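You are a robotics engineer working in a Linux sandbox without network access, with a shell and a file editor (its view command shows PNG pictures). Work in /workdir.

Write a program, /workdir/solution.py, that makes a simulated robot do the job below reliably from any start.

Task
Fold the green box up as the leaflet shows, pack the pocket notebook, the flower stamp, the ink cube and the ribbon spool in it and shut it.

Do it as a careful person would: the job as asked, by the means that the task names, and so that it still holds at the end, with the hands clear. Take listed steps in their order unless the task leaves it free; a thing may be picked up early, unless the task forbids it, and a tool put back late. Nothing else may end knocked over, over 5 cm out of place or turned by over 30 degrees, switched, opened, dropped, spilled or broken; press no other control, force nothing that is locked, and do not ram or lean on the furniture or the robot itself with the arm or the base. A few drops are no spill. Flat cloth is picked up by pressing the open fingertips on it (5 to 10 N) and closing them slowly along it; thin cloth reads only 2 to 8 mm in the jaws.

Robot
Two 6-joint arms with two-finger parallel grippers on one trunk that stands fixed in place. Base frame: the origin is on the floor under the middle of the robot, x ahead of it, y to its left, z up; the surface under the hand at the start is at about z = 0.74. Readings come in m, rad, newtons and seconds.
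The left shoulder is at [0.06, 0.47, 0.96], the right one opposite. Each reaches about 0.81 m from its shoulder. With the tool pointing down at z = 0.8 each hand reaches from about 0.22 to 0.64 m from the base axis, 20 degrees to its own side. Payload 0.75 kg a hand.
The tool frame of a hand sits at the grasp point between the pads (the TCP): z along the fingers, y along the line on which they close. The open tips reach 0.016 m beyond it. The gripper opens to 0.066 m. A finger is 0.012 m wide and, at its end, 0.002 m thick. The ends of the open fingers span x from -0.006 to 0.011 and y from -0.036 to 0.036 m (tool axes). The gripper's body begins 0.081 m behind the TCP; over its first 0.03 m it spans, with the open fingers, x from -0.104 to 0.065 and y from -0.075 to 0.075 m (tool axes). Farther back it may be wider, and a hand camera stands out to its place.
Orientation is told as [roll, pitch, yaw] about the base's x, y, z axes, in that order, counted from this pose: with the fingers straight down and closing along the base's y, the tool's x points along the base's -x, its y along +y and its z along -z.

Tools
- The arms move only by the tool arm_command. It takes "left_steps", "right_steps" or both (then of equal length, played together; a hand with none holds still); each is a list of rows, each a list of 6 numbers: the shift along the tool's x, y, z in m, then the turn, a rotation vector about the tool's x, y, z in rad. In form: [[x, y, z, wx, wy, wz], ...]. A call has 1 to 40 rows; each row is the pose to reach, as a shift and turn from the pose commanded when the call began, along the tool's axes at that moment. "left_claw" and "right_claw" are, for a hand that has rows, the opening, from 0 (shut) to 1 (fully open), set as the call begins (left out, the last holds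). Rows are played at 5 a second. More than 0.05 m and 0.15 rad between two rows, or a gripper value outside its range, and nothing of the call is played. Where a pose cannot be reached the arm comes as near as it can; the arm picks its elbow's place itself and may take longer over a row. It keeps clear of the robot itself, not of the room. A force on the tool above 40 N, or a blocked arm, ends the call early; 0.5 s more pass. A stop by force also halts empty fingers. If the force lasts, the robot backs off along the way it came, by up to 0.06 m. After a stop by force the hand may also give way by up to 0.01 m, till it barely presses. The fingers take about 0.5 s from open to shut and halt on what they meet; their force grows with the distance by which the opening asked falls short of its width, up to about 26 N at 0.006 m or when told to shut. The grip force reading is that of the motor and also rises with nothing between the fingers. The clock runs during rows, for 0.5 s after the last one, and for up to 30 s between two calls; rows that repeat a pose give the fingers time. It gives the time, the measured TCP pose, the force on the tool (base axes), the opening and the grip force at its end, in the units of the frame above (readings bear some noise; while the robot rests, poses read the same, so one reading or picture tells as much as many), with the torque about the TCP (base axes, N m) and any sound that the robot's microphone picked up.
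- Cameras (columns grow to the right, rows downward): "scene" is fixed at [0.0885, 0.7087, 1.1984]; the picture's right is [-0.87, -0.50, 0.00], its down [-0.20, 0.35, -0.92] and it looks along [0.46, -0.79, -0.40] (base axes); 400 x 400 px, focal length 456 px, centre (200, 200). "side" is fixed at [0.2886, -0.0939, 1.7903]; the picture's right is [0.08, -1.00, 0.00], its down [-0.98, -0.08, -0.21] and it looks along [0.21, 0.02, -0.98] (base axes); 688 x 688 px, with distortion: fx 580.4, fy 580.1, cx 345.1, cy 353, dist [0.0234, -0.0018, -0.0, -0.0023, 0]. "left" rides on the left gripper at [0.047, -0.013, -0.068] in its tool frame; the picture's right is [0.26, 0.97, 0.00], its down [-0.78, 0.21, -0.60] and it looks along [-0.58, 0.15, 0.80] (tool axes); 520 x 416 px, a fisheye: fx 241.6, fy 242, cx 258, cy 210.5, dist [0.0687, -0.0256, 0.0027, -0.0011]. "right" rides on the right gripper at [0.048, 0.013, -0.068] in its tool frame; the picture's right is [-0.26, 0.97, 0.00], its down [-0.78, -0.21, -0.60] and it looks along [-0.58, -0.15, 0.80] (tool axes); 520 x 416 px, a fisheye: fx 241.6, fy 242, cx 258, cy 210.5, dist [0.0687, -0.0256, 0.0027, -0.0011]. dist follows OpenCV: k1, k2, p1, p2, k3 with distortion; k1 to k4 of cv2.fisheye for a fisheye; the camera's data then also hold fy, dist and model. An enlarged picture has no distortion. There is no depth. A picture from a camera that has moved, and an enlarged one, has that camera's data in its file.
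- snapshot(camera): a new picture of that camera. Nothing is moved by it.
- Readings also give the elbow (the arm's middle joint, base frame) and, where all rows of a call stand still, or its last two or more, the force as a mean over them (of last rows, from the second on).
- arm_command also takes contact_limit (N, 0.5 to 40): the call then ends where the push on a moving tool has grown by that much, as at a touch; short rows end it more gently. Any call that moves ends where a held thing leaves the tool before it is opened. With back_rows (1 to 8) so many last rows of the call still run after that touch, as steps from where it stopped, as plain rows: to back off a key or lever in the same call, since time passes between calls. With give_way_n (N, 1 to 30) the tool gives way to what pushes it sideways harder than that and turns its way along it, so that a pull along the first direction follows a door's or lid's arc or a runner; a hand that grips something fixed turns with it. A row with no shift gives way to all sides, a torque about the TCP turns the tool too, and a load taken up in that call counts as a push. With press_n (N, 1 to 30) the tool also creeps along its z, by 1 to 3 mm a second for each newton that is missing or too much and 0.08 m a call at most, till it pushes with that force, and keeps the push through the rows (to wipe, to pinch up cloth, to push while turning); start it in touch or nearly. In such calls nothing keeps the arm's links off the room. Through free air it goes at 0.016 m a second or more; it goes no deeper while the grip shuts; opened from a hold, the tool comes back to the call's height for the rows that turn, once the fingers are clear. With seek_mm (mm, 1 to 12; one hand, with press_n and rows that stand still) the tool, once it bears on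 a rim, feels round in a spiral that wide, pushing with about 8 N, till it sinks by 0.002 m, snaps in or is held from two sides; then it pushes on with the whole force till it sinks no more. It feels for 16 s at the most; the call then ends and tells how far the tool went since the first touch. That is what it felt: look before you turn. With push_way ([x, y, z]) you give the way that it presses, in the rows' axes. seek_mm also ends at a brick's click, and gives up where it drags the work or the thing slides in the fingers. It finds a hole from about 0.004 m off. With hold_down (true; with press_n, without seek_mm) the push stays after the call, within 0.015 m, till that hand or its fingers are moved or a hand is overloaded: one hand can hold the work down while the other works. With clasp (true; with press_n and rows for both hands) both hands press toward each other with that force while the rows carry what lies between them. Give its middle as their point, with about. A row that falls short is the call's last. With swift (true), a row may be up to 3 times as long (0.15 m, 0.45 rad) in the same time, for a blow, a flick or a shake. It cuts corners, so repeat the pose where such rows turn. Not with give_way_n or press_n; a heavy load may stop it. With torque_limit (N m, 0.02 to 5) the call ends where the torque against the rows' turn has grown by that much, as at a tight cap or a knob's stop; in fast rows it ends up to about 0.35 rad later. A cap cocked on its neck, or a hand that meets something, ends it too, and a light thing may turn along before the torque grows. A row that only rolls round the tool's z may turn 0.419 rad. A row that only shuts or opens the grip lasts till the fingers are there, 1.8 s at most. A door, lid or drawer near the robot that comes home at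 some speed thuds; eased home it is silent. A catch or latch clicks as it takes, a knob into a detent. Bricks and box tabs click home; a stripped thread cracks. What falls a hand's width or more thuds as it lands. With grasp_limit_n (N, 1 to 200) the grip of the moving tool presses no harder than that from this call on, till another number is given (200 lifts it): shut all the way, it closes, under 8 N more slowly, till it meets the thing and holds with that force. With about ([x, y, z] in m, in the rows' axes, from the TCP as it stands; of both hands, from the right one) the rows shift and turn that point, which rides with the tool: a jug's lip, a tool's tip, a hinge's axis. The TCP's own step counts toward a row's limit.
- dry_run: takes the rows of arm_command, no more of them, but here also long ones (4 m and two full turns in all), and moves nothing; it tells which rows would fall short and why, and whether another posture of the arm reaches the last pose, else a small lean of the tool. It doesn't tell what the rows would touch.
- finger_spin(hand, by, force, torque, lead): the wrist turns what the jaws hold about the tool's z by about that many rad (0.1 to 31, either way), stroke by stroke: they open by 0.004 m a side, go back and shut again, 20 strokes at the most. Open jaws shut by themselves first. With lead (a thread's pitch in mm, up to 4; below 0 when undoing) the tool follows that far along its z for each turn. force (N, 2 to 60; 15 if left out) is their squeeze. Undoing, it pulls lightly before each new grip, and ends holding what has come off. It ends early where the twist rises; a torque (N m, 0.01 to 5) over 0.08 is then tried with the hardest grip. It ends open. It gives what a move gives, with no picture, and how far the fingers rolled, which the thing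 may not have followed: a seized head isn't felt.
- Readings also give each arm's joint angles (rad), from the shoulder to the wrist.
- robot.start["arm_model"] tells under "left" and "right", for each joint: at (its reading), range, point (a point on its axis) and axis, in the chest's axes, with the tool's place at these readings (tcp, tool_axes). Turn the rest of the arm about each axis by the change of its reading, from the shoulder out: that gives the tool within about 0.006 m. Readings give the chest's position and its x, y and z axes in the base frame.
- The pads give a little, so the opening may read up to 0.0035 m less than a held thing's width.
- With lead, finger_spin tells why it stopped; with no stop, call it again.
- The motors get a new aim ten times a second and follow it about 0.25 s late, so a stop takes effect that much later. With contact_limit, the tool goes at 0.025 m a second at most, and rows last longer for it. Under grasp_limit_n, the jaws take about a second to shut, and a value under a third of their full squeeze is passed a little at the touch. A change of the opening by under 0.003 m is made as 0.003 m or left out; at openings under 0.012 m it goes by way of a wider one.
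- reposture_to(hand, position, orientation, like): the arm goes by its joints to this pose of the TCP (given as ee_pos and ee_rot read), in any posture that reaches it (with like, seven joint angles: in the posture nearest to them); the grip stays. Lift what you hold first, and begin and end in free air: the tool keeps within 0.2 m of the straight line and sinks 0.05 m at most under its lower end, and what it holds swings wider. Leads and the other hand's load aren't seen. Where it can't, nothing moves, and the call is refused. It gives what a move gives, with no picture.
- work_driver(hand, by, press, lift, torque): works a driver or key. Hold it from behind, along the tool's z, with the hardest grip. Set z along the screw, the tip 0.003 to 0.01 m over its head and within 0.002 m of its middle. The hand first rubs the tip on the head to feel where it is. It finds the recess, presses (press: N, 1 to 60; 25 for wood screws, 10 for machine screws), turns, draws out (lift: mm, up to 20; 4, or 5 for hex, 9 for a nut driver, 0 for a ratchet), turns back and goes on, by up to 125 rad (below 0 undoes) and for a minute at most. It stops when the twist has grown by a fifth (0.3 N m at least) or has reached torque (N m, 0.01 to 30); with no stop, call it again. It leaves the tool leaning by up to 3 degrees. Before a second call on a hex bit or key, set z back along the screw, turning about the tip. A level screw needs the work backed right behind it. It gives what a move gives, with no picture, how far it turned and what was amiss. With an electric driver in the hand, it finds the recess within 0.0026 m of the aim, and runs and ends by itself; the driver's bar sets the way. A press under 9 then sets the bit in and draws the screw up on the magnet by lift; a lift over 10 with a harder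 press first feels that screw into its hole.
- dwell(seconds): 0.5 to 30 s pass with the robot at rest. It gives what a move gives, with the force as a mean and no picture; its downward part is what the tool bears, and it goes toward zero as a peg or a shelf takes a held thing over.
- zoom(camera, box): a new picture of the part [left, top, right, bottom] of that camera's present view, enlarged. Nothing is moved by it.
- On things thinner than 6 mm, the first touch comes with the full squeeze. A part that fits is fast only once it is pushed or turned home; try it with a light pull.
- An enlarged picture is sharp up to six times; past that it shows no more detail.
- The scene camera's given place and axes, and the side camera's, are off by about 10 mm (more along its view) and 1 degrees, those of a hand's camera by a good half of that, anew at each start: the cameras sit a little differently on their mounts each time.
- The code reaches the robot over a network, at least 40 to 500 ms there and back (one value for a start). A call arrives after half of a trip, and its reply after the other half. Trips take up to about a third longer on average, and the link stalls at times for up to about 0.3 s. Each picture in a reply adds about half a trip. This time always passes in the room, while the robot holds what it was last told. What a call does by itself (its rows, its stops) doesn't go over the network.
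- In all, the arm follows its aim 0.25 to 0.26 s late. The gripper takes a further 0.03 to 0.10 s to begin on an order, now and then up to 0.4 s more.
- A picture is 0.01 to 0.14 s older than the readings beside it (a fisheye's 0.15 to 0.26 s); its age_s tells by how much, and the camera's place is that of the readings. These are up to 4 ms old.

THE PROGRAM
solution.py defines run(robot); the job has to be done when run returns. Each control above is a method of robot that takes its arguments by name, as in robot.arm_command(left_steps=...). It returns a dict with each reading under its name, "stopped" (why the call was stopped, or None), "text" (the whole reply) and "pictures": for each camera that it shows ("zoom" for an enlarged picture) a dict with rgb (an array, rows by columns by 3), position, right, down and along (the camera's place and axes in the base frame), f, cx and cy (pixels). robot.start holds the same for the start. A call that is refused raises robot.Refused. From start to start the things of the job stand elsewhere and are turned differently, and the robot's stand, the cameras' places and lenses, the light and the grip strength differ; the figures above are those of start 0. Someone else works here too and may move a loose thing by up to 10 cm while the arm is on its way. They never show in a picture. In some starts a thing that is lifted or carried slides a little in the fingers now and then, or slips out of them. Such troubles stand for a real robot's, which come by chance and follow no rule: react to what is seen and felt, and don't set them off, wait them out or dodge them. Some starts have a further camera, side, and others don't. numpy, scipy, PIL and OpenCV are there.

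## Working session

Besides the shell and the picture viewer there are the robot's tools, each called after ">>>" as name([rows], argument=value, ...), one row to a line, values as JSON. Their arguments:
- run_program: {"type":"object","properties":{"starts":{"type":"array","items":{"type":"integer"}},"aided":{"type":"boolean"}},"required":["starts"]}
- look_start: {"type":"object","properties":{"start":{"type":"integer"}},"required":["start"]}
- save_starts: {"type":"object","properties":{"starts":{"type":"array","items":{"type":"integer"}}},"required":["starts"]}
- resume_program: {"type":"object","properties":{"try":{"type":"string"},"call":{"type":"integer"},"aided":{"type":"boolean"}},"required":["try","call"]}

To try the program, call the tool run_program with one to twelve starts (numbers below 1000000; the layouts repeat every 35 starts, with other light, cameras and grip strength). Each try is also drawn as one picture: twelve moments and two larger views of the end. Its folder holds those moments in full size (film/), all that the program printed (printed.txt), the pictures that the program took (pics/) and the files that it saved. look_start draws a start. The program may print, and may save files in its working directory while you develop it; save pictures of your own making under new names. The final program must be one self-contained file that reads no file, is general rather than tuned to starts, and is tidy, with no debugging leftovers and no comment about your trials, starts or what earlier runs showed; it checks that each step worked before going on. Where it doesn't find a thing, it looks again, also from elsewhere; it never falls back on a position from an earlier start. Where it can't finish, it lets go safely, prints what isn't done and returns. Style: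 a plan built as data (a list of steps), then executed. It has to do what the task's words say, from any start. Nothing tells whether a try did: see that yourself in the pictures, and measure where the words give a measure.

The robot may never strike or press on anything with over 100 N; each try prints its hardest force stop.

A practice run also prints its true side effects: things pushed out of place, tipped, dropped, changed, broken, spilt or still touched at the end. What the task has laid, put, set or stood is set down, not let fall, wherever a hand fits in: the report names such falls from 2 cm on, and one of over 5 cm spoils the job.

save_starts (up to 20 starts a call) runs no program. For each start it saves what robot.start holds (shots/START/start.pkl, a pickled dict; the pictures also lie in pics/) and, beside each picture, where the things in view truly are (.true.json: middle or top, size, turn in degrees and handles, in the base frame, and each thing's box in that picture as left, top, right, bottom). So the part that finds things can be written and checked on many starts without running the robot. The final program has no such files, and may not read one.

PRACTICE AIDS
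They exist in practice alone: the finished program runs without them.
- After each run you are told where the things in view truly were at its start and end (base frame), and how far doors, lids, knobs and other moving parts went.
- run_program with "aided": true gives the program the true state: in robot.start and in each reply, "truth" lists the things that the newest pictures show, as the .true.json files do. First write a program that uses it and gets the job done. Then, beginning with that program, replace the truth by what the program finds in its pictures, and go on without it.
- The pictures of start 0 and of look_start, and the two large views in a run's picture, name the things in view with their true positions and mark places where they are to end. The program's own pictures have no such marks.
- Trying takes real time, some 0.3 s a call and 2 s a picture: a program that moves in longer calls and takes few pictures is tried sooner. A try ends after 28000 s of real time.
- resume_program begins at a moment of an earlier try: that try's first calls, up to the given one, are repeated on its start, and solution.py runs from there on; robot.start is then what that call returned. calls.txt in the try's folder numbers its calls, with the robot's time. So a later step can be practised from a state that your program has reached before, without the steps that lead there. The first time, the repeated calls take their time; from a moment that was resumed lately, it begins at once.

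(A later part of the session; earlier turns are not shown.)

```bash
cd /workdir; cat src/c_see.py
```

```text
# ---------------------------------------------------------------- pictures

TABLE = 740.0
Edges = namedtuple("Edges", "owner points normals targets sigmas")


def blurred(image, sigma):
    return cv2.GaussianBlur(image.astype(np.float32), (0, 0), sigma)


def disc(radius):
    return cv2.getStructuringElement(cv2.MORPH_ELLIPSE, (2 * radius + 1, 2 * radius + 1))


def table_colour(picture):
    """The colour of the table round the largest green patch, as gains that average 1."""
    rgb = blurred(picture["rgb"], 1) + 6
    green = (rgb[..., 1] > 1.2 * rgb[..., 0]) & (rgb[..., 1] > 1.08 * rgb[..., 2])
    count, labels, stats, _ = cv2.connectedComponentsWithStats(green.astype(np.uint8))
    if count < 2 or stats[1:, 4].max() < 300:
        return None
    patch = (labels == 1 + stats[1:, 4].argmax()).astype(np.uint8)
    ring = rgb[cv2.dilate(patch, disc(14)) > cv2.dilate(patch, disc(4))]
    ring = ring[ring[:, 1] > 1.25 * np.median(rgb[patch > 0, 1])]
    return np.median(ring / ring.mean(1, keepdims=True), 0) if len(ring) > 50 else None


class View:
    """A picture, balanced so that the table is grey, and the place of its camera."""

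    def __init__(self, picture, place, white):
        self.place, self.model, self.dist = place, picture.get("model"), picture.get("dist")
        self.focal = np.array([picture["f"], picture.get("fy", picture["f"])])
        self.centre = np.array([picture["cx"], picture["cy"]]) - 0.5
        self.rgb = picture["rgb"] / np.float32(white)
        red, green, blue = np.moveaxis(self.rgb, -1, 0)
        self.green = green - red - 3 * np.maximum(blue - 1.1 * green, 0)
        light = blurred(green, 0.8)
        share = blurred(self.green, 0.8) / (light + 8)
        card = share > 0.17
        dark = ~card & (light < (0.95 * np.percentile(light[card], 70) if card.sum() > 200 else 0))
        dark &= blurred(red - green, 0.8) < 0.08 * light + 4
        robot = cv2.morphologyEx(dark.astype(np.uint8), cv2.MORPH_OPEN, disc(3))
        self.known = 1 - cv2.dilate(robot, disc(2)).astype(np.float32)
        self.card = np.clip((share - 0.16) / 0.1, -1, 1) * self.known

    def coloured(self, hue, saturation):
        hues, saturations, values = np.moveaxis(cv2.cvtColor(blurred(self.rgb, 0.6), cv2.COLOR_RGB2HSV), -1, 0)
        return ((np.abs(wrap(hues - hue)) < 13) & (saturations > saturation) & (values > 25)).astype(np.float32)

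    def grey(self):
        """1 where the picture has the table's colour, -1 where it shows something else, 0 on the robot."""
        saturations = cv2.cvtColor(blurred(self.rgb, 1.5) + 4, cv2.COLOR_RGB2HSV)[..., 1]
        return np.where(saturations < 0.075, 1, -1) * self.known

    def project(self, points):
        x, y, z = np.moveaxis(carry(inverse(self.place), points), -1, 0)
        if self.model == "fisheye":
            off = np.hypot(x, y) + 1e-9
            angle = np.minimum(np.arctan2(off, z), 1.5)
            scale = angle * np.polyval([*self.dist[::-1], 1], angle ** 2) / off
            x, y = x * scale, y * scale
        else:
            x, y = x / np.maximum(z, 1e-3), y / np.maximum(z, 1e-3)
            if self.dist is not None:
                k1, k2, p1, p2, k3 = self.dist
                r2 = np.minimum(x * x + y * y, 2)
                scale = np.polyval([k3, k2, k1, 1], r2)
                x, y = (x * scale + 2 * p1 * x * y + p2 * (r2 + 2 * x * x),
                        y * scale + 2 * p2 * x * y + p1 * (r2 + 2 * y * y))
        return np.stack([x, y], -1) * self.focal + self.centre

    def sample(self, image, points):
        """The image's values where the points show; 0 for those out of the picture."""
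        u, v = np.moveaxis(self.project(points), -1, 0)
        return map_coordinates(image, [v, u], order=1)

    def pixel(self, points):
        """The size of a pixel at the points."""
        return np.linalg.norm(points - self.place[:3, 3], axis=-1) / self.focal[0]


def grid(xs, ys, z):
    return np.stack(np.broadcast_arrays(xs[:, None], ys, z), -1).astype(float)


def search(views, points, weights, around, reach, swing, step=5.0, swing_step=3.0):
    """The pose on the table, near around, at which the weighted points show greenest, and its score."""
    cells = np.ceil(np.array(reach) / step).astype(int)
    rim = int(np.linalg.norm(points[:, :2], axis=1).max() / step) + 2
    xs, ys = (around[i, 3] + step * np.arange(-cells[i] - rim, cells[i] + rim + 1) for i in (0, 1))
    heights, layer = np.unique(np.round(points[:, 2] / step), return_inverse=True)
    maps = [sum(view.sample(view.card, grid(xs, ys, around[2, 3] + step * height)) for view in views)
            for height in heights]
    best = -np.inf, None
    for yaw in heading(around) + np.arange(-swing, swing + 0.01, swing_step):
        corners = np.round(carry(turn(2, yaw), points)[:, :2] / step).astype(int) + rim
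        scores = sum(weight * maps[k][i:i + 2 * cells[0] + 1, j:j + 2 * cells[1] + 1]
                     for (i, j), k, weight in zip(corners, layer, weights))
        i, j = np.unravel_index(scores.argmax(), scores.shape)
        if scores[i, j] > best[0]:
            best = scores[i, j], shift(xs[rim + i], ys[rim + j], around[2, 3]) @ turn(2, yaw)
    return best[1], best[0] / np.abs(weights).sum()


# ---------------------------------------------------------------- seeing the box

def sides(outline):
    return list(zip(outline, np.roll(outline, -1, 0)))


def bounding_planes(name):
    """Normals, offsets and whether it is green, for each face of a panel. The cut edges are brown."""
    hull = cv2.convexHull(OUTLINE[name][:, :2].astype(np.float32))[:, 0]
    faces = [(0, 0, side, CARD / 2, 1) for side in (-1, 1)]
    for a, b in sides(hull):
        normal = unit(np.array([b[1] - a[1], a[0] - b[0]]))
        middle = carry(CREASE[name], [*(a + b) / 2, 0])
        joined = [n for n in CREASED if name in (n, PANELS[n].parent) and abs(carry(inverse(CREASE[n]), middle)[1]) < 0.1
                  and np.hypot(*(b - a)) < 1.4 * BREADTH[n] + 12]
        faces.append((*normal, 0, normal @ a, bool(joined)))
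    return np.array(faces, np.float32)


def rim_points(name, gap=5):
    """Points along the outline of both faces of a panel, and the outline's direction there."""
    found = [(a + unit(b - a) * along + side * Z * CARD / 2, unit(b - a))
             for a, b in sides(OUTLINE[name]) for side in (-1, 1)
             for along in np.arange(3, np.linalg.norm(b - a) - 2.5, gap)]
    return np.moveaxis(np.array(found), 1, 0)


def face_points(name, gap=13):
    low, high = OUTLINE[name].min(0), OUTLINE[name].max(0)
    points = grid(*[np.linspace(low[i] + 2, high[i] - 2, int((high[i] - low[i]) / gap) + 2) for i in (0, 1)], 0)
    points = points.reshape(-1, 3)
    return points[(points @ FACES[name][:, :3].T < FACES[name][:, 3]).all(1)]


FACES = {name: bounding_planes(name) for name in PANELS}
RIMS = {name: rim_points(name) for name in PANELS}
SPOTS = {name: face_points(name) for name in PANELS}
CARRIED = {name: [name] for name in PANELS}
for _name in reversed(CREASED):
    CARRIED[PANELS[_name].parent] += CARRIED[_name]


def cast(box, eye, points, names=PANELS):
    """For the rays from eye through the points: how far on each meets the box (1 at its point), and if on green."""
    rays = (points - eye).reshape(-1, 3).astype(np.float32)
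    depth, green = np.full(len(rays), np.inf, np.float32), np.zeros(len(rays), np.float32)
    for name in names:
        T, faces = box.panel(name), FACES[name]
        normals = (faces[:, :3] @ T[:3, :3].T).astype(np.float32)
        slope = normals @ rays.T + np.float32(1e-9)
        reach = (faces[:, 3] - normals @ (eye - T[:3, 3])).astype(np.float32)[:, None] / slope
        entries = np.where(slope < 0, reach, 0)
        entry = entries.max(0)
        hit = np.flatnonzero((entry > 0) & (entry < np.minimum(depth, np.where(slope > 0, reach, np.inf).min(0))))
        depth[hit], green[hit] = entry[hit], faces[entries[:, hit].argmax(0), 4]
    return depth.reshape(points.shape[:-1]), green.reshape(points.shape[:-1])


def match(view, image, known, points, normals, expected, step, least):
    """Finds where, along its normal, the image runs like expected(spots) near each point."""
    stride = step * view.pixel(points)
    spots = points[:, None] + np.arange(-14, 15)[:, None] * (stride[:, None] * normals)[:, None]
    pattern = gaussian_filter1d(expected(spots[:, 5:-5]), 1.6, axis=1, mode="nearest")[:, 3:-3]
    pattern = pattern - pattern.mean(1, keepdims=True)
    seen = sliding_window_view(view.sample(blurred(image, max(1.5 * step - 0.5, 0.3)), spots), 13, 1)
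    clear = sliding_window_view(view.sample(known, spots), 13, 1).min(-1) > 0.5
    seen = seen - seen.mean(-1, keepdims=True)
    power, overlap = (pattern ** 2).sum(1)[:, None] + 1e-3, (seen * pattern[:, None]).sum(-1)
    likeness = overlap / np.sqrt(power * ((seen ** 2).sum(-1) + 1e-3))
    peaks = ((overlap >= np.maximum(np.roll(overlap, 1, 1), np.roll(overlap, -1, 1))) & clear & (likeness > 0.75)
             & (overlap > least * power))[:, 1:-1]
    best = 1 + (peaks * (overlap * likeness ** 2)[:, 1:-1] / (1 + (np.arange(-7, 8) / 7) ** 2)).argmax(1)
    before, at, after = (likeness[np.arange(len(points)), best + k] for k in (-1, 0, 1))
    offset = best - 8 + np.clip((after - before) / np.maximum(4 * at - 2 * before - 2 * after, 1e-4), -1, 1)
    good = peaks.any(1) & (power[:, 0] > 0.25)
    return good, points + (offset * stride)[:, None] * normals, stride


def box_edges(view, box, step):
    """Measures in a view those edges of the box at which green should end; also names the panels of all it tried."""
    eye = view.place[:3, 3]
    owner = np.concatenate([[name] * RIMS[name].shape[1] for name in PANELS])
    points = np.concatenate([carry(box.panel(name), RIMS[name][0]) for name in PANELS])
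    along = np.concatenate([RIMS[name][1] @ box.panel(name)[:3, :3].T for name in PANELS])
    normals = np.cross(unit(points - eye), along)
    keep = (np.linalg.norm(normals, axis=1) > 0.35) & (view.sample(view.known, points) > 0)
    owner, points, normals = owner[keep], points[keep], unit(normals[keep])
    depth, green = cast(box, eye, points[:, None] + np.array([-0.05, 0.05])[:, None] * normals[:, None])
    keep = (green[:, 0] != green[:, 1]) & (np.abs(depth.min(1) - 1) * np.linalg.norm(points - eye, axis=1) < 1.5)
    owner, points, normals = owner[keep], points[keep], normals[keep]
    if not len(points):
        return Edges(owner, points, normals, points, np.zeros(0)), owner
    good, targets, stride = match(view, view.green, view.known, points, normals,
                                  lambda spots: cast(box, eye, spots)[1], step, 6)
    return Edges(owner[good], points[good], normals[good], targets[good], stride[good] + 0.15), owner


def camera_slopes(view, edges):
    """How each edge's miss grows with a nudge of the camera."""
    R = view.place[:3, :3]
    return -np.c_[edges.normals @ R, np.cross(edges.points - view.place[:3, 3], edges.normals) @ R]


def misses(edges):
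    return ((edges.points - edges.targets) * edges.normals).sum(1)


def robust_step(slopes, miss, sigmas, moved, spreads):
    """The change that best removes the misses, held back by the spreads; also its information and the weights."""
    slopes, miss, change = slopes / sigmas[:, None], miss / sigmas, np.zeros(len(spreads))
    for tolerance in (8, 5, 3, 2, 1.4, 1, 1):
        weights = 1 / (1 + ((miss + slopes @ change) / tolerance) ** 2) ** 2
        information = slopes.T @ (slopes * weights[:, None]) / 3
        change = -np.linalg.solve(information + np.diag(spreads ** -2.0),
                                  slopes.T @ (weights * miss) / 3 + moved / spreads ** 2)
    return change, information, weights


def place_camera(view, given, measure, steps, spreads):
    """Moves a view's camera till the edges that measure(step) finds fit; returns their information and number."""
    for step in steps:
        edges = measure(step)
        change, information, weights = robust_step(camera_slopes(view, edges), misses(edges), edges.sigmas,
                                                   apart(given, view.place), np.repeat(spreads, 3))
        view.place = view.place @ nudge(change)
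    return information, weights.sum()


def place_on_blank(view, blank, reach, swing):
    """Corrects a view's camera by the flat blank."""
    seen, _ = search([view], *blank_pattern(), blank.place, (reach, reach), swing)
    given, view.place = view.place, blank.place @ inverse(seen) @ view.place
    return place_camera(view, given, lambda step: box_edges(view, blank, step)[0], (4, 3, 2, 1.2, 0.7, 0.7), (15, 0.05))


def blank_pattern(gap=14):
    """Points on and round the flat blank: 1 for green, -1 for not."""
    points = grid(np.arange(-161, 162, gap), np.arange(-210, 350, gap), CARD / 2).reshape(-1, 3)
    return points, 2 * cast(Box(np.eye(4)), 1e5 * Z, points)[1] - 1


def find_place(views, box, reach, swing):
    points = np.concatenate([carry(inverse(box.place) @ box.panel(name), SPOTS[name]) for name in PANELS])
    box.place, _ = search(views, points, np.ones(len(points)), box.place, (reach, reach), swing, 4.0, 2.0)


def find_angle(views, box, name, angles, prior=0.0):
    """Sets a crease to the one of the angles that explains the green in the views best."""
    boxes = [box.folded({name: angle}) for angle in angles]
    corners = np.concatenate([carry(other.panel(n), OUTLINE[n]) for other in boxes for n in CARRIED[name]])
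    middle, scores = corners.mean(0), -prior * (np.asarray(angles) - box.angle[name]) ** 2
    for view in views:
        eye = view.place[:3, 3]
        if (middle - eye) @ view.place[:3, 2] < 40:
            continue
        flat = (corners - eye) * (np.linalg.norm(middle - eye) / ((corners - eye) @ unit(middle - eye)))[:, None]
        axes = np.linalg.svd(flat - flat.mean(0), full_matrices=False)[2]
        local = flat @ axes.T
        gap = max(1.3, np.sqrt(np.ptp(local[:, 0]) * np.ptp(local[:, 1]) / 9000))
        points = grid(*[np.arange(local[:, i].min() - 3, local[:, i].max() + 3, gap) for i in (0, 1)], local[0, 2])
        points = points.reshape(-1, 3)
        points = (points + gap * np.random.default_rng(0).uniform(-0.5, 0.5, points.shape) * [1, 1, 0]) @ axes + eye
        card = view.sample(view.card, points)
        points, card = points[card != 0], card[card != 0]
        behind, green = cast(box, eye, points, [n for n in PANELS if n not in CARRIED[name]])
        for i, other in enumerate(boxes):
            depth, own = cast(other, eye, points, CARRIED[name])
            scores[i] += gap ** 2 * (np.where(depth < behind, own, green) @ card)
    box.angle[name] = float(angles[scores.argmax()])


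def fit_box(views, box, spreads, steps=(2, 1.2, 0.7, 0.7)):
    """Fits place and angles to the edges; returns for each panel how many edge points fit and how many should."""
    prior = np.r_[15, 15, 5, [spreads.get(name, 1.5) for name in CREASED],
                  np.repeat([(0.4, 7e-4 + 2e-6 * np.linalg.norm((view.place - box.place)[:3, 3])) for view in views], 3)]
    moved, own, views = np.zeros(len(prior)), 3 + len(CREASED), [copy.copy(view) for view in views]
    for step in steps:
        found, tried = zip(*[box_edges(view, box, step) for view in views])
        edges = Edges(*map(np.concatenate, zip(*found)))
        turning = [np.cross(T[:3, axis], edges.points - T[:3, 3]) * np.isin(edges.owner, CARRIED[name])[:, None]
                   for T, axis, name in [(box.place, 2, "base")] + [(box.crease(n), 0, n) for n in CREASED]]
        slopes = np.c_[edges.normals[:, :2], np.radians((np.array(turning) * edges.normals).sum(-1)).T,
                       block_diag(*[camera_slopes(view, part) for view, part in zip(views, found)])]
        change, _, weights = robust_step(slopes, misses(edges), edges.sigmas, moved, prior)
        moved += change
        box.place = shift(*change[:2], 0) @ box.place @ turn(2, change[2])
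        box.angle.update({name: box.angle[name] + d for name, d in zip(CREASED, change[3:own])})
        for view, d in zip(views, change[own:].reshape(-1, 6)):
            view.place = view.place @ nudge(d)
    tried = np.concatenate(tried)
    return {name: np.array([(weights[edges.owner == name] > 0.25).sum(), (tried == name).sum()]) for name in PANELS}


# ---------------------------------------------------------------- seeing the rest

# A thing looks alike when turned by its period; so many corners of its foot have its colour.
# Its slot is its place in the box, where the jaws hold it along the slot's x.
Kind = namedtuple("Kind", "size period corners hue saturation slot")
THINGS = {"pocket notebook": Kind(np.array([55, 85, 16]), 180, 2, 223, 0.36, shift(0, 37, CARD / 2) @ turn(2, 90)),
          "ribbon spool": Kind(np.array([46, 46, 18]), 15, 24, 256, 0.22, shift(0, -26, CARD / 2)),
          "flower stamp": Kind(np.array([38, 38, 20]), 90, 4, 25, 0.17, shift(50, -24, CARD / 2) @ turn(2, 90)),
          "ink cube": Kind(np.array([34, 34, 20]), 90, 4, -4, 0.28, shift(-51, -24, CARD / 2) @ turn(2, 90))}
AREA = (130, 860), (-760, 760)
LEAFLET_LEAN = turn(1, 30)
# The leaflet's figures: to the left of its middle, up from its foot, half width and half height.
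FIGURES = [(149, 51, 44, 30), (23, 52, 52, 35), (-128, 48, 35, 35),
           *[(y, up, 46, 22) for y in (149, 50, -50, -152) for up in (137, 223)]]


def ring(count):
    angles = np.arange(count) * 360 / count
    return np.c_[cos(angles), sin(angles)]


def find_leaflet(views):
    """The leaning leaflet as a block, found by its green figures; None if no view shows it."""
    spots = [((0, y + size * wide * a, up + size * high * b), weight * high / 35)
             for y, up, wide, high in FIGURES for size, weight in ((0.55, 1), (1.35, -1)) for a, b in ring(8)]
    points, weights = map(np.array, zip(*spots))
    foot, score = search(views, carry(LEAFLET_LEAN, points), weights, shift(620, 0, TABLE), (220, 520), 36, 6.0)
    if score > 0.35:
        return Block("leaflet", foot @ LEAFLET_LEAN, np.array([-4, -216, 0]), np.array([150, 216, 315]))


def find_table(views, gap=5):
    """The corners of the part of the table's top that the views show."""
    points = grid(*[np.arange(*span, gap) for span in AREA], TABLE)
    votes = sum(view.sample(view.grey(), points) for view in views)
    top = cv2.morphologyEx((votes > 0.5).astype(np.uint8), cv2.MORPH_OPEN, disc(2))
    _, labels, stats, _ = cv2.connectedComponentsWithStats(top)
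    top = (top > 0) & (stats[labels, 4] * gap ** 2 > 15000)
    if not top.any():
        raise Trouble("the table is not in view")
    return cv2.convexHull(points[top][:, :2].astype(np.float32))[:, 0].astype(float)


def inset(corners, points):
    """How far the points lie inside a convex outline whose corners run anticlockwise."""
    along = unit(np.roll(corners, -1, 0) - corners)
    inward = np.c_[-along[:, 1], along[:, 0]]
    return (points[..., :2] @ inward.T - (corners * inward).sum(1)).min(-1)


def footprint(name):
    kind = THINGS[name]
    return (ring(24) if kind.corners > 4 else np.array([(1, -1), (1, 1), (-1, 1), (-1, -1)])) * kind.size[:2] / 2


def thing_block(name, place):
    size = THINGS[name].size
    return Block(name, place, size * [-0.5, -0.5, 0], size * [0.5, 0.5, 1])


def find_thing(view, name, table, area=AREA, gap=2.0):
    """The patch of a thing's colour that best has its shape: the doubt in mm, and its place."""
    kind, eye, ways = THINGS[name], view.place[:3, 3], ring(36)
    points = grid(*[np.arange(*span, gap) for span in area], TABLE + kind.size[2])
    mask = view.sample(view.coloured(kind.hue, kind.saturation), points) > 0.5
    mask[mask] = inset(table, points[mask]) > 3
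    yaws = np.radians(np.arange(0, 360, 1.5))
    top = footprint(name) @ np.swapaxes(about(2, yaws)[:, :2, :2], 1, 2)
    best = np.inf, None
    for outline in cv2.findContours(mask.astype(np.uint8), cv2.RETR_EXTERNAL, cv2.CHAIN_APPROX_SIMPLE)[0]:
        rim = points[outline[:, 0, 1], outline[:, 0, 0]]
        if cv2.contourArea(cv2.convexHull(outline)) * gap ** 2 < 0.5 * kind.size[0] * kind.size[1]:
            continue
        foot = (top + (eye[:2] - rim[:, :2].mean(0) - top) * kind.size[2] / (eye[2] - TABLE))[:, :kind.corners]
        beyond = (rim[:, :2] @ ways.T).max(0) - (np.concatenate([top, foot], 1) @ ways.T).max(1)
        centres = 2 * beyond @ ways / len(ways)
        rest = beyond - centres @ ways.T - np.clip(beyond.mean(1, keepdims=True), -2.5, 1)
        doubts = np.sqrt((rest ** 2).mean(1)) + view.pixel(rim[0]) / 2
        i = doubts.argmin()
        if doubts[i] < best[0]:
            best = doubts[i], pose(np.r_[centres[i], TABLE], about(2, yaws[i]))
    return best


# ---------------------------------------------------------------- calibrating

def finger_edges(view, image, width, step):
    """Measures the outline of the dark fingers in a view whose place is given in the tool's frame."""
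    points, along, inside = [], [], []
    for side in (-1, 1):
        inner, outer = np.array([-1.25, width / 2, 16]), np.array([8.3, width / 2 + 2.7, 16])
        for start, way, lengths in ((inner, X, np.linspace(2.4, 7.2, 5)),
                                    (inner, np.array([-0.35, 0.095, -1]), np.linspace(2, 50, 16)),
                                    (outer, np.array([0.215, 0.398, -1]), np.linspace(2, 30, 12))):
            points += [(start + length * way) * [1, side, 1] for length in lengths]
            along += [way * [1, side, 1]] * len(lengths)
            inside += [np.array([2, side * (width / 2 + 4), 0])] * len(lengths)
    points = np.array(points)
    normals = unit(np.cross(points - view.place[:3, 3], along))
    normals *= np.sign(((points - inside) * normals).sum(1))[:, None]
    bright = np.tile(np.clip(np.arange(-9, 10) + 0.5, 0, 1), (len(points), 1))
    good, targets, stride = match(view, image, np.ones_like(image), points, normals, lambda spots: bright, step, 25)
    return Edges(None, points[good], normals[good], targets[good], stride[good] + 0.1)


def whitening(information, floor):
    """The matrix that turns a miss of a measured pose into standard deviations."""
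    doubt = np.linalg.inv(information + np.diag(np.repeat([100, 0.3], 3) ** -2.0)) + np.diag(np.repeat(floor, 3) ** 2)
    return np.linalg.cholesky(np.linalg.inv(doubt)).T


def see_fingers(hand, views):
    """The place of a hand's camera by its fingers, and the whitening of that."""
    view = copy.copy(views[0])
    view.place, image = hand.given_mount, np.percentile([v.rgb[..., 1] for v in views], 75, axis=0)
    information, count = place_camera(view, view.place, lambda step: finger_edges(view, image, hand.width, step),
                                      (4, 4, 3, 2, 1.2, 0.7, 0.7), (4, 0.01))
    if count < 25:
        raise Trouble(f"the {hand.name} camera does not show its fingers")
    return view.place, whitening(information, (0.15, 0.001))


def fit_arms(hands, blank, sightings, fingers):
    """Fits the joints' offsets, the shoulders, the cameras' mounts and the blank's place to where the cameras were.

    A sighting is a hand, its posture, its camera's pose in the blank's frame and the whitening of that.
    Returns each sighting's miss in standard deviations.
    """
    first = blank.place
    spreads = np.r_[40, 40, 6, np.tile([0.04] * 6 + [6] * 3 + [0.01, 0.01, 1e-4] + [4] * 3 + [0.01] * 3, 2)]

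    def errors(scaled):
        x = scaled * spreads
        blank.place = shift(*x[:2], 0) @ first @ turn(2, x[2])
        for hand, own in zip(hands, x[3:].reshape(2, 18)):
            hand.offsets, hand.mount = own[:6], hand.given_mount @ nudge(own[12:])
            hand.base = pose(hand.shoulder) @ nudge(own[6:12]) @ pose(-hand.shoulder)
        return np.array([white @ apart(blank.place @ seen, hand.camera(q)) for hand, q, seen, white in sightings]
                        + [white @ apart(seen, hand.mount) for hand, (seen, white) in zip(hands, fingers)])

    scaled, weights = np.zeros(len(spreads)), np.ones(len(sightings) + 2)
    for tolerance in (30, 10, 5, 3, 3):
        miss = errors(scaled)
        slopes = np.stack([(errors(scaled + 1e-3 * e) - miss) / 1e-3 for e in np.eye(len(scaled))], -1)
        for _ in range(4):
            weighted = (slopes * weights[:, None, None]).reshape(-1, len(scaled))
            change = -np.linalg.solve(weighted.T @ slopes.reshape(-1, len(scaled)) + np.eye(len(scaled)),
                                      weighted.T @ miss.ravel() + scaled)
            weights = 1 / (1 + ((miss + slopes @ change) ** 2).mean(1) / tolerance ** 2) ** 2
        scaled += change
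    return np.sqrt((errors(scaled) ** 2).mean(1))[:-2]
```

```bash
cd /workdir; cat src/e_watch.py; cat src/f_fold.py
```

```text
# ---------------------------------------------------------------- looking

def gaze(hand, target, distance, lean, bearing=0, spin=0):
    """The pose from which the hand's camera has the target in the part of its picture that the fingers leave free."""
    sight = hand.mount[:3, 3] - TIP + distance * np.array([-sin(10), 0, cos(10)])
    return leaning(hand, target, lean, spin, bearing) @ pose(-sight)


def spread_out(choices, start, count):
    """So many postures that differ as much as they can, in a short round from start."""
    postures = np.array([choice.postures[0] for choice in choices])
    chosen = [postures[0]]
    while len(chosen) < min(count, len(postures)):
        gaps = np.linalg.norm((postures[:, None] - chosen) * [3, 3, 2, 1, 1.5, 0.5], axis=-1)
        chosen.append(postures[gaps.min(1).argmax()])
    while chosen:
        start = chosen.pop(int(np.abs(np.array(chosen) - start).max(1).argmin()))
        yield start


class Watcher(Planner):
    """Finds out with the cameras where everything is."""

    def __init__(self, robot):
        super().__init__(robot)
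        self.cameras = robot.start["pictures"]
        self.white, self.corrections, self.calibrated = {}, {}, False

    def correction(self, camera):
        """What leads from a camera's given pose to its true one."""
        if camera in self.corrections:
            return self.corrections[camera]
        hand = getattr(self, camera)
        return hand.camera(hand.read) @ inverse(hand.reading @ hand.given_mount)

    def picture(self, camera, points=None):
        """A new picture, enlarged on the points if there are any."""
        if points is None:
            return self.call("snapshot", camera=camera)["pictures"][camera]
        whole = self.cameras[camera]
        if camera in self.corrections:
            place = self.corrections[camera] @ camera_pose(whole)
        else:
            place = getattr(self, camera).camera(getattr(self, camera).read)
        size = np.array(whole["rgb"].shape[1::-1])
        spots = np.clip(View(whole, place, np.ones(3)).project(points), 0, size)
        half = size / 2 * np.clip((np.ptp(spots, axis=0) / size).max() + 0.06, 0.25, 1)
        middle = np.clip((spots.min(0) + spots.max(0)) / 2, half, size - half)
        box = np.r_[middle - half, middle + half].round().astype(int).tolist()
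        return self.call("zoom", camera=camera, box=box)["pictures"]["zoom"]

    def view(self, camera, points=None, picture=None):
        picture = picture or self.picture(camera, points)
        if self.white.get(camera) is None:
            self.white[camera] = table_colour(picture)
        white = np.array([1.13, 1.04, 0.83]) if self.white[camera] is None else self.white[camera]
        return View(picture, self.correction(camera) @ camera_pose(picture), white)

    def hand_view(self, hand):
        """A view from a hand, with the posture that its picture tells."""
        picture = self.picture(hand.name)
        return hand, hand.solve_as_read(camera_pose(picture) @ inverse(hand.given_mount)), self.view(hand.name, None, picture)

    def visit(self, hand, q):
        self.travel(hand, q, OPEN)
        self.wait(0.5)

    def lookout(self, hand, target, lean=25, distance=280):
        """Takes a hand to where its camera has a good view of the target."""
        def path(hand, far, slant, bearing):
            return [gaze(hand, target, far, slant, bearing)]

        boxes = [self.box, self.box.folded({"back wall": 85, "lid": 5})][:1 + (self.box.angle["back wall"] > 20)]
        way = self.choices([hand], path, OPEN, None,
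                           lambda far, slant, bearing: (far - distance) / 300 + abs(slant - lean) / 80 + abs(bearing) / 150,
                           boxes, room=45, far=distance + np.array([0, 50, 110]), slant=(0, 12, 25, 38, 50),
                           bearing=(-50, -25, 0, 25, 50))[0]
        self.visit(hand, way.postures[0])

    def find_blank(self, views):
        """Takes that guess at the blank's place whose edges the views bear out best."""
        guesses = [search([view], *blank_pattern(), shift(400, 0, TABLE + CARD / 2), (220, 380), 180, 10.0, 6.0)[0]
                   for view in views]
        counts = [sum(place_on_blank(copy.copy(view), Box(guess), 110, 12)[1] for view in views) for guess in guesses]
        if max(counts) < 220:
            raise Trouble("the flat box is not in view")
        self.box = Box(guesses[np.argmax(counts)])

    def calibrate(self, shots):
        """Fits the arms to pictures of the flat blank; returns those that agree."""
        fingers = [see_fingers(hand, [view for owner, _, view in shots if owner is hand]) for hand in self.hands]
        for reach, swing in ((110, 12), (20, 0)):
            sightings, used = [], []
            for hand, q, view in shots:
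                view.place = hand.camera(q)
                information, count = place_on_blank(view, self.box, reach, swing)
                if count > 60:
                    sightings.append((hand, q, inverse(self.box.place) @ view.place, whitening(information, (0.3, 0.001))))
                    used.append((hand, q, view))
            off = fit_arms(self.hands, self.box, sightings, fingers)
        for hand, q, view in shots:
            view.place = hand.camera(q)
        return [shot for shot, miss in zip(used, off) if miss < 2.5]

    def place_fixed_cameras(self):
        """Corrects the fixed cameras by the flat blank; those that show too little of it are left out."""
        corners, views = carry(self.box.place, blank_pattern(40)[0]), []
        for camera in list(self.corrections):
            view = self.view(camera, corners)
            given = view.place
            _, count = place_on_blank(view, self.box, 110, 12)
            if count > 110:
                self.corrections[camera] = view.place @ inverse(given) @ self.corrections[camera]
                views.append(self.view(camera))
            else:
                del self.corrections[camera]
        return views

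    def survey(self):
        """Finds the blank, the leaflet and the table, and learns how the arms and cameras truly lie."""
        self.calibrated, self.box = False, None
        self.corrections = {name: np.eye(4) for name in self.cameras if name not in ("left", "right")}
        for hand in self.hands:
            self.anchor(hand)
        for hand in self.hands:
            hand.offsets, hand.base, hand.mount = np.zeros(6), np.eye(4), hand.given_mount
            self.park(hand)
        fixed = [self.view(camera) for camera in self.corrections]
        for hand in self.hands:
            self.visit(hand, hand.solve(gaze(hand, np.array([390, -60 * hand.sign, TABLE]), 440, 10)))
        shots = [self.hand_view(hand) for hand in self.hands]
        self.find_blank(fixed + [view for *_, view in shots])
        self.calibrate(shots)
        for view in fixed:
            place_on_blank(view, self.box, 110, 12)
        self.leaflet = find_leaflet(fixed + [view for *_, view in shots])
        if self.leaflet is None:
            raise Trouble("the leaflet is not in view")

        def path(hand, along, far, lean, bearing, spin):
            target = carry(self.box.place, [0, along, 0])
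            return [gaze(hand, np.maximum(target, [300, -1e3, 0]), far, lean, bearing, spin)]

        for hand in self.hands:
            self.park(self.other(hand))
            ways = self.choices([hand], path, OPEN, None, room=70, along=(0, 130), far=(250, 330), lean=(0, 20, 40),
                                bearing=(-75, 0, 75), spin=range(0, 360, 45))
            for q in spread_out([way for way in ways if way.score > 0.8] or ways[:20], hand.goal, 9):
                self.visit(hand, q)
                shots.append(self.hand_view(hand))
        self.park()
        shots = self.calibrate(shots)
        if min(sum(owner is hand for owner, _, _ in shots) for hand in self.hands) < 7:
            raise Trouble("the pictures of the flat box do not agree")
        views = self.place_fixed_cameras() + [view for *_, view in shots]
        self.leaflet, self.table = find_leaflet(views) or self.leaflet, find_table(views)
        self.note_things(views, THINGS)
        self.calibrated = True

    def note_things(self, views, names, area=AREA, gap=2.5):
        """Takes each thing's place from the view that shows it best; returns the names of those not seen."""
        missing = []
        for name in names:
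            doubt, place = min((find_thing(view, name, self.table, area, gap) for view in views), key=lambda found: found[0])
            if doubt < 4.5:
                self.things[name] = place
            else:
                missing.append(name)
        return missing

    def seek(self, names):
        """Looks for things from one place after another till all are seen."""
        names = self.note_things([self.view(camera) for camera in self.corrections], names)
        spots = [self.things[name][:3, 3] for name in names if name in self.things] + [self.box.place[:3, 3]]
        for spot in spots + [np.array([x, y, TABLE]) for y in (330, -330, 0) for x in (360, 560)]:
            if not names:
                return
            hand = self.left if spot[1] > 0 else self.right
            self.park(self.other(hand))
            self.lookout(hand, spot, 5, 320)
            names = self.note_things([self.view(hand.name)], names)
        if names:
            raise Trouble(f"the {names[0]} is nowhere to be seen")

    def box_views(self, hands):
        corners = np.concatenate([carry(self.box.panel(name), OUTLINE[name]) for name in PANELS])
        return [self.view(hand.name) for hand in hands] + [self.view(camera, corners) for camera in self.corrections]

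    def look(self, names=(), hands=None):
        """Sees where the box is and how the named creases stand; the hands first go where they see them well."""
        hands = self.hands if hands is None else hands
        names = list(names)
        target = np.mean([carry(self.box.crease(name), [0, 0, 0]) for name in names or ["base"]], 0)
        for hand in sorted(hands, key=lambda hand: hand.at(hand.goal)[2, 3]):
            self.lookout(hand, 0.6 * target + 0.4 * carry(self.box.place, [0, 205 * any("lid" in n for n in names), 20]))
        views = self.box_views(hands)
        self.read_box(views, names)
        self.note_things(views, list(self.things))

    def read_box(self, views, names, reach=130):
        box = self.box
        find_place(views, box, reach, reach / 4)
        for _ in range(3):
            fit_box(views, box, dict.fromkeys(names, 10), (3, 1.5))
            for name in names + names[:-1]:
                find_angle(views, box, name, np.arange(-70 if "ear" in name else -2, 126, 2.0))
            tally = fit_box(views, box, dict.fromkeys(names, 6))
            unexplained = [name for name in CREASED if tally[name][1] > 30 and tally[name][0] < 0.25 * tally[name][1]]
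            if set(unexplained) <= set(names):
                break
            names = [name for name in CREASED if name in names + unexplained]
        fitting, expected = sum(tally.values())
        if fitting < 0.35 * expected + 20:
            raise Trouble("the box does not look as it should")

    def check_box(self, hand):
        """Makes sure, from where the hand is, that the box has not been moved."""
        views, box = self.box_views([hand]), copy.deepcopy(self.box)
        fitting, expected = sum(fit_box(views, box, {}, (2, 1.2, 0.7)).values())
        if fitting < 0.4 * expected - 10 or np.abs(apart(self.box.place, box.place) / np.repeat([5, 0.04], 3)).max() > 1:
            raise Trouble("the box has been moved")


# ---------------------------------------------------------------- folding

CREASE_MOMENT = 1.28  # N mm for each mm of a yielding crease
KEPT = 0.6            # the share of a fold that the card keeps once it has been held there
FRONT = ["front wall", "wall top", "inner wall", "left front ear", "right front ear", "base"]
HOLDING = {"base": [(x, y) for x in (-40, 0, 40) for y in (-55, 0, 55)],
           "lid": [(x, y) for x in (-45, -20, 20, 45) for y in (15, 45, 75)]}


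def resting(T):
    """The pose lifted so that the lowest corner of the fingertips is where their middle was."""
    return raised(T, T[2, 3] - carry(T, SHUT_FINGERS)[:, 2].min())


class Folder(Watcher):
    """Folds the panels."""

    def __init__(self, robot):
        super().__init__(robot)
        self.overfolds = {}

    def approach(self, hand, T, width):
        self.travel(hand, T, width)
        self.anchor(hand)

    def press(self, hand, T, force):
        self.move(hand, T, step=2, push=-3 * Z)
        self.stay(hand, 3, push=-0.6 * force * Z)
        self.stay(hand, 3, push=-force * Z)

    def let_up(self, hand, height=75):
        self.ease(hand, hand.at(hand.goal), hold=2)
        self.move(hand, raised(hand.at(hand.goal), height), step=20)

    def with_holder(self, work, panel, spots, boxes):
        """Picks one of the ways to work, and lets the other hand press on a panel clear of it."""
        def path(hand, spot, lean, spin, bearing):
            T = resting(leaning(hand, carry(self.box.panel(panel), [*spot, CARD / 2]), lean, spin, bearing))
            return [raised(T, 75), T]

        pairs = []
        for hand in {self.other(way.hand) for way in work}:
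            ways = [way for way in work if way.hand is not hand][:30]
            with suppress(Trouble):
                holds = self.choices([hand], path, 0, [panel], lambda spot, lean, spin, bearing: 0.004 * lean, boxes,
                                     other=False, spot=spots, lean=(10, 20, 30, 40), spin=range(0, 360, 45),
                                     bearing=(-30, 0, 30))[:400]
                holder = hand.balls(np.array([hold.postures[1] for hold in holds])[:, None], 0)
                for way in ways:
                    if pairs and way.score + holds[0].score <= max(pair[0] for pair in pairs):
                        break
                    gaps = ball_gap(holder, way.hand.balls(way.postures, 14)).min(-1)
                    scores = way.score + np.array([hold.score for hold in holds]) + 2 * np.minimum(gaps / 25 - 1, 0)
                    i = np.argmax(np.where(gaps > 3, scores, -99))
                    if gaps[i] > 3:
                        pairs.append((scores[i], way, holds[i], gaps[i]))
        if not pairs:
            raise Trouble("the two hands do not fit together at the box")
        _, way, hold, gap = max(pairs, key=lambda pair: pair[0])
        self.worst = min(self.worst, gap / 25)
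        self.park(self.choose([way]).hand)
        above, down = path(self.choose([hold]).hand, **hold.options)
        self.approach(hold.hand, above, 0)
        self.check_box(hold.hand)
        self.move(hold.hand, raised(down, 5), step=20)
        self.settle(hold.hand, 2, 2)
        self.press(hold.hand, down, 16)
        return way

    def pinch(self, hand, grip, length, angle, dip):
        """Presses one fingertip down behind a crease, closes the other on the panel's edge and rolls it up."""
        def at(roll, width, up=CARD / 2):
            return grip(-7, up + 0.02 * max(roll, 0), roll, width)

        span = length * cos(angle)
        dip = -1 if angle > 4 else dip
        self.move(hand, at(dip, span + 12, 7), width=span + 12)
        self.settle(hand)
        self.press(hand, at(dip, span + 12), 21)
        inward = unit(grip(-1, 0)[:3, 3] - grip(0, 0)[:3, 3])
        self.stay(hand, 4, width=span - 10, grasp_limit_n=10, push=4 * inward - 21 * Z)
        held = np.clip(hand.width, span - 3, span + 7)
        self.move(hand, *[at(roll, held - 0.05 * roll)
                          for roll in (*np.linspace(dip, 1, 7)[1:], 2, 3.5, 5, 6.5, 8, *range(10, 35, 2))])
        self.move(hand, at(46, held - 2.3), swing=2, push=2 * inward - 17 * Z, hold=10)
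        self.ease(hand, at(46, held - 2.3, 4), hold=2)
        self.move(hand, at(46, held - 2.3, 18), at(40, held, 30), width=span + 15, step=8)

    def start_fold(self, name):
        """Brings a flat panel off the table; returns the hand and its way of gripping."""
        def path(hand, along, lean, flip):
            grip = jaws(self.box.crease(name), along, lean, flip)
            return [grip(-9, 80, 0, 58), *[grip(-9, 1.5, roll, 58) for roll in (-3, 20, 46)], grip(0, 32), grip(-14, 29, 26)]

        panels = [name, "inner wall"] if name == "wall top" else [name]
        length = LENGTH[name] + sum(LENGTH[n] - 2.8 for n in panels[1:])
        spots = full_height(name, (-30, -15, 0, 15, 30, 40)) if len(panels) == 1 else (-15, 0, 15)
        way = self.choose(self.choices(self.hands, path, 50, [*panels, PANELS[name].parent, "base"],
                                       lambda along, lean, flip: 0.012 * abs(lean) + 0.001 * abs(along), other=False,
                                       along=spots, lean=LEANS, flip=(0, 1)))
        hand = way.hand
        if inset(self.table, carry(self.box.crease(name), [way.options["along"], length, 0])) < 12:
            raise Trouble(f"the {name} hangs over the table's edge")
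        self.park(self.other(hand))
        self.approach(hand, way.postures[0], OPEN)
        self.check_box(hand)
        for dip in (-2.4, -3, -1.6, -3.6, None):
            angle = sum(self.box.angle[n] for n in panels)
            if angle > 15:
                return hand, way.options
            if dip is None:
                raise Trouble(f"the {name} does not come off the table")
            self.pinch(hand, jaws(self.box.crease(name), **way.options), length, max(angle, 0), dip)
            self.box.angle[panels[-1]] = 25
            self.move(hand, raised(path(hand, **way.options)[0], -10), width=OPEN, swing=7)
            self.read_box(self.box_views([hand]), panels[-1:], 30)

    def stand_up(self, name):
        """Gets a panel's edge off the table, closes the jaws on it, which stands it up, and leans it inward."""
        hand, options = self.start_fold(name)
        grip, length, angle = jaws(self.box.crease(name), **options), LENGTH[name], self.box.angle[name]
        span, rise = length * cos(angle), length * sin(angle)
        height = min(length - rise + 2, length - 8)

        def at(lean):
            return grip(height * cos(lean), height * sin(lean), lean - 90)

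        self.move(hand, grip(-6, 12, -2, span + 18), width=span + 18)
        self.move(hand, grip(-2, 2.5, -2, span + 10), step=5)
        self.settle(hand)
        self.stay(hand, 2, width=span + 10)
        self.move(hand, *[grip((length - rise / sin(t) / 2) * cos(t), length * sin(t) - rise + 2)
                          for t in np.linspace(angle, 90, 7)], width=0, grasp_limit_n=200, hold=2)
        self.move(hand, *map(at, np.linspace(90, 114, 4)), push=-3 * Z, hold=25)
        self.ease(hand, *map(at, np.linspace(114, 88, 4)))
        self.move(hand, grip(-3, height, 0, 30), width=30, hold=2)
        self.box.angle[name] = 65
        self.move(hand, grip(-3, 85, 0, 30), step=20)

    def sweep(self, name, goal, at, out, back, width, cost, **options):
        """Pushes a panel along at(hand, angle, face): inward far enough past goal that it rests there, outward to goal."""
        crease, start = self.box.crease(name), self.box.angle[name]
        sense = 1 if goal > start else -1
        over = goal / KEPT + 1 if sense > 0 else goal - 4
        if name in self.overfolds and 0 < goal - start < 14:
            over = min(max(over, self.overfolds[name] + (goal - start) / KEPT), 168)
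        holder = "lid" if "lid" in name else "base"

        def path(hand, **mix):
            first = at(hand, start - 16 * sense, -sense, **mix)
            return [raised(first, 60), first, *[at(hand, angle, -sense, **mix) for angle in np.linspace(start, over, 4)[1:]]]

        ways = self.choices(self.hands, path, width(over), [name, PANELS[name].parent], cost, other=False, **options)
        way = self.with_holder(ways, holder, HOLDING[holder], [self.box, self.box.folded({name: over})])
        hand = way.hand

        def poses(angles):
            return [at(hand, angle, -sense, **way.options) for angle in angles]

        self.approach(hand, way.postures[0], width(start - 16 * sense))
        self.move(hand, *poses([start - 16 * sense]), step=15)
        self.settle(hand, 2, 2)
        load = sense * CREASE_MOMENT * BREADTH[name] / out
        angles = np.linspace(start, over, int(abs(over - start) / 6) + 2)
        for stretch in filter(len, [angles[angles < 0], *np.array_split(angles[angles >= 0], 4)]):
            normal = (crease @ turn(0, stretch[-1]))[:3, 2]
            self.move(hand, *poses(stretch), width=width(stretch[0]), swing=7, push=load * normal)
            if self.correct(hand, 0.5, normal) > 14:
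                raise Trouble(f"the {name} is stuck")
        self.settle(hand, 4, 0.8, normal)
        self.wait(10)
        self.ease(hand, *poses(np.linspace(over, goal - sense * back, 10)), swing=7)
        self.box.angle[name], self.overfolds[name] = goal, over
        self.let_up(hand, 60)
        self.let_up(self.other(hand))

    def lay_over(self, name, goal):
        """Over-folds a standing panel with the shut fingertips, or pushes it back if it leans in too far."""
        crease, out = self.box.crease(name), LENGTH[name] - 10

        def at(hand, angle, face, along, lean, spin):
            return touching(crease @ turn(0, angle), name, along, out, leaning(hand, crease[:3, 3], lean, spin), face)

        self.sweep(name, goal, at, out, 12, lambda angle: 0, lambda along, lean, spin: 0.006 * lean + 0.002 * abs(along),
                   along=full_height(name, (-40, -20, 0, 20, 40)), lean=(0, 10, 20, 30), spin=range(0, 360, 45))
        self.box.angle.update({ear: min(self.box.angle[ear], -42) for ear in CARRIED[name][1:] if self.box.angle[ear] < 20})

    def turn_ear(self, name, goal):
        """Turns an ear in between the jaws, pushing low on it and down so that its side keeps its angle."""
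        crease, out = self.box.crease(name), LENGTH[name] - 8

        def width(angle):
            return 36 if angle < 0 else 10

        def at(hand, angle, face, lean, flip):
            push = (crease @ turn(0, np.clip(angle, 0, 135)))[:3, 2]
            late = np.clip((angle - 70) / 70, 0, 1)
            down = unit(leaning(hand, crease[:3, 3], lean, 0)[:3, 2] + 0.2 * late * push)
            x = unit(np.cross(push, down))
            axes = np.stack([x, np.cross(down, x), down], 1)
            place = carry(crease @ turn(0, angle), [-(3 + 4 * late) * np.sign(crease[2, 0]), out, face * CARD / 2])
            return pose(place - face * axes[:, 1] * width(angle) / 2, axes) @ turn(2, 180 * flip)

        self.sweep(name, goal, at, out, 4, width, lambda lean, flip: 0.02 * lean, lean=(0, 5, 10, 15, 20), flip=(0, 1))

    def lift_front(self):
        self.let_up(self.start_fold("wall top")[0], 20)

    def front_point(self, name, out, wall, top=0, inner=0):
        """A point on the outer face of a front panel, out from and above the front crease."""
        box = self.box.folded({"front wall": wall, "wall top": top, "inner wall": inner})
        return carry(inverse(box.crease("front wall")) @ box.panel(name), [0, out, -CARD / 2])[1:]

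    def front_way(self, keys, spots, lean=LEANS, flip=(0, 1)):
        def path(hand, **mix):
            return [T for stretch in keys(**mix) for T, _ in (stretch[0], stretch[-1])]

        ways = self.choices(self.hands, path, 40, FRONT, lambda lean, flip: 0.008 * abs(lean), other=False, lean=lean, flip=flip)
        way = self.with_holder(ways, "base", [(x, y) for x in spots for y in (45, 62)], [self.box])
        return way.hand, keys(**way.options)

    def outer_finger(self, lean, flip, along=0):
        grip = jaws(self.box.crease("front wall"), along, lean, flip)
        return lambda point, roll, width: (grip(*(point - width * np.array([cos(roll), sin(roll)])), roll, width), width)

    def raise_front(self):
        """Lifts the front wall with the outer finger and bends its upper part in over the ears."""
        top, inner = self.box.angle["wall top"] + 9, self.box.angle["inner wall"] + 18

        def keys(lean, flip):
            at = self.outer_finger(lean, flip)
            under = [at(np.array(point), -45, 50) for point in ((112, 70), (112, 6), (112, 3), (92, 3))]
            rise = [at(self.front_point("inner wall", 36, wall, top, inner), -45, 50) for wall in np.linspace(0, 90, 12)]
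            over = [at(self.front_point("inner wall", 34, 91, 18, bend), -45 + 0.3 * (bend - inner), 50)
                    for bend in np.linspace(inner, 96, 8)]
            return under, rise[:4], rise[4:8], rise[8:], over[:4], over[4:]

        hand, (under, *stretches) = self.front_way(keys, (-30, 0, 30))
        under = [T for T, _ in under]
        self.approach(hand, under[0], 50)
        self.move(hand, under[1], step=15)
        self.settle(hand)
        self.move(hand, *under[2:], step=5)
        for stretch in stretches:
            self.move(hand, *[T for T, _ in stretch])
            self.correct(hand)
        self.settle(hand)
        self.wait(10)
        self.ease(hand, *[T for T, _ in stretches[-1][::-1]], raised(stretches[-2][0][0], 15))
        self.move(hand, hand.at(hand.goal) @ shift(0, 0, -45), step=15)
        self.box.angle.update({"front wall": 50, "wall top": 7, "inner wall": 60})
        self.let_up(self.other(hand))

    def roll_front(self):
        """Backs the front wall near one end with one finger, rolls the inner wall down with the other and locks it."""
        wall, end = self.box.angle["front wall"], -self.box.side()

        def keys(lean, flip):
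            at = self.outer_finger(lean, flip, 45 * end)
            first = self.front_point("front wall", 38, wall - 10)
            come = [at(first + back, -45, OPEN) for back in (45, 0)]
            rise = [at(self.front_point("front wall", 38 - 4 * share, wall + share * (90 - wall)), -45 - 17 * share, OPEN)
                    for share in np.linspace(0, 1, 6)]
            down = [at(self.front_point("front wall", 30, 90), -56, width) for width in (66, 60, 54)]
            for way, top, height in ((160, 8, 30), (180, 12, 30), (200, 16, 29), (215, 18, 27), (230, 18, 24),
                                     (245, 25, 21), (255, 50, 19)):
                back = self.front_point("front wall", height, 90)
                span = back - self.front_point("inner wall", 33, 90, top, way - 90 - top)
                down.append(at(back, np.degrees(np.arctan2(span[1], span[0])), np.hypot(*span)))
            return come, rise, down + [at(self.front_point("front wall", 19, 90), 0, 9)]

        hand, (come, rise, down) = self.front_way(keys, [-36 * end], lean=[15 * end], flip=[int(end > 0)])
        inward = -self.box.crease("front wall")[:3, 1]
        self.approach(hand, come[0][0], OPEN)
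        self.move(hand, come[1][0])
        self.settle(hand)
        self.move(hand, *[T for T, _ in rise], push=7 * inward, hold=2)
        self.box.angle["front wall"], self.clicks = 90, 0
        for (T, _), (_, width) in zip(down[1:], down):
            self.move(hand, T, width=width, step=4, swing=3, hold=1, grasp_limit_n=200,
                      push=(2 + 5 * np.clip(width / 20 - 1, 0, 1)) * inward - 8 * (width < 46) * Z)
        self.stay(hand, 5, width=0, push=-12 * Z)
        self.wait(4)
        self.box.angle.update({"wall top": 76, "inner wall": 104, "left front ear": 90, "right front ear": 90})
        self.let_up(self.other(hand))
        self.lock_front(hand, end)

    def lock_front(self, clamp, end):
        """Presses on the clamped wall's top with the flank of the other hand's finger till the tabs click home."""
        self.stay(clamp, 3, width=12)
        self.stay(clamp, 6, width=0, grasp_limit_n=7)
        hand, crease = self.other(clamp), self.box.crease("front wall")

        def path(hand, along, lean, swing, flip):
            T = crease @ shift(along, 3, 49.5) @ turn(2, swing) @ turn(0, lean) @ turn(0, 180) @ turn(2, 180 * flip)
            return [raised(T, 60), T]

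        way = self.choose(self.choices([hand], path, 0, FRONT, lambda along, lean, swing, flip: 0.02 * (65 - lean), room=12,
                                       along=-end * np.array([25, 35, 45]), lean=(60, 65), swing=(-10, 0, 10), flip=(0, 1)))
        above, down = path(hand, **way.options)
        self.approach(hand, above, 0)
        self.move(hand, raised(down, 12))
        self.settle(hand)
        self.move(hand, down, step=2, push=-3 * Z)
        for force in (10, 18, 25, 29, 31, 33):
            self.stay(hand, 4, push=-force * Z)
            if self.clicks >= 2 and force > 26:
                break
        self.wait(3)
        self.ease(hand, down, hold=2)
        self.ease(clamp, clamp.at(clamp.goal), width=24, hold=3, grasp_limit_n=200)
        self.let_up(clamp)
        self.move(hand, above)
```

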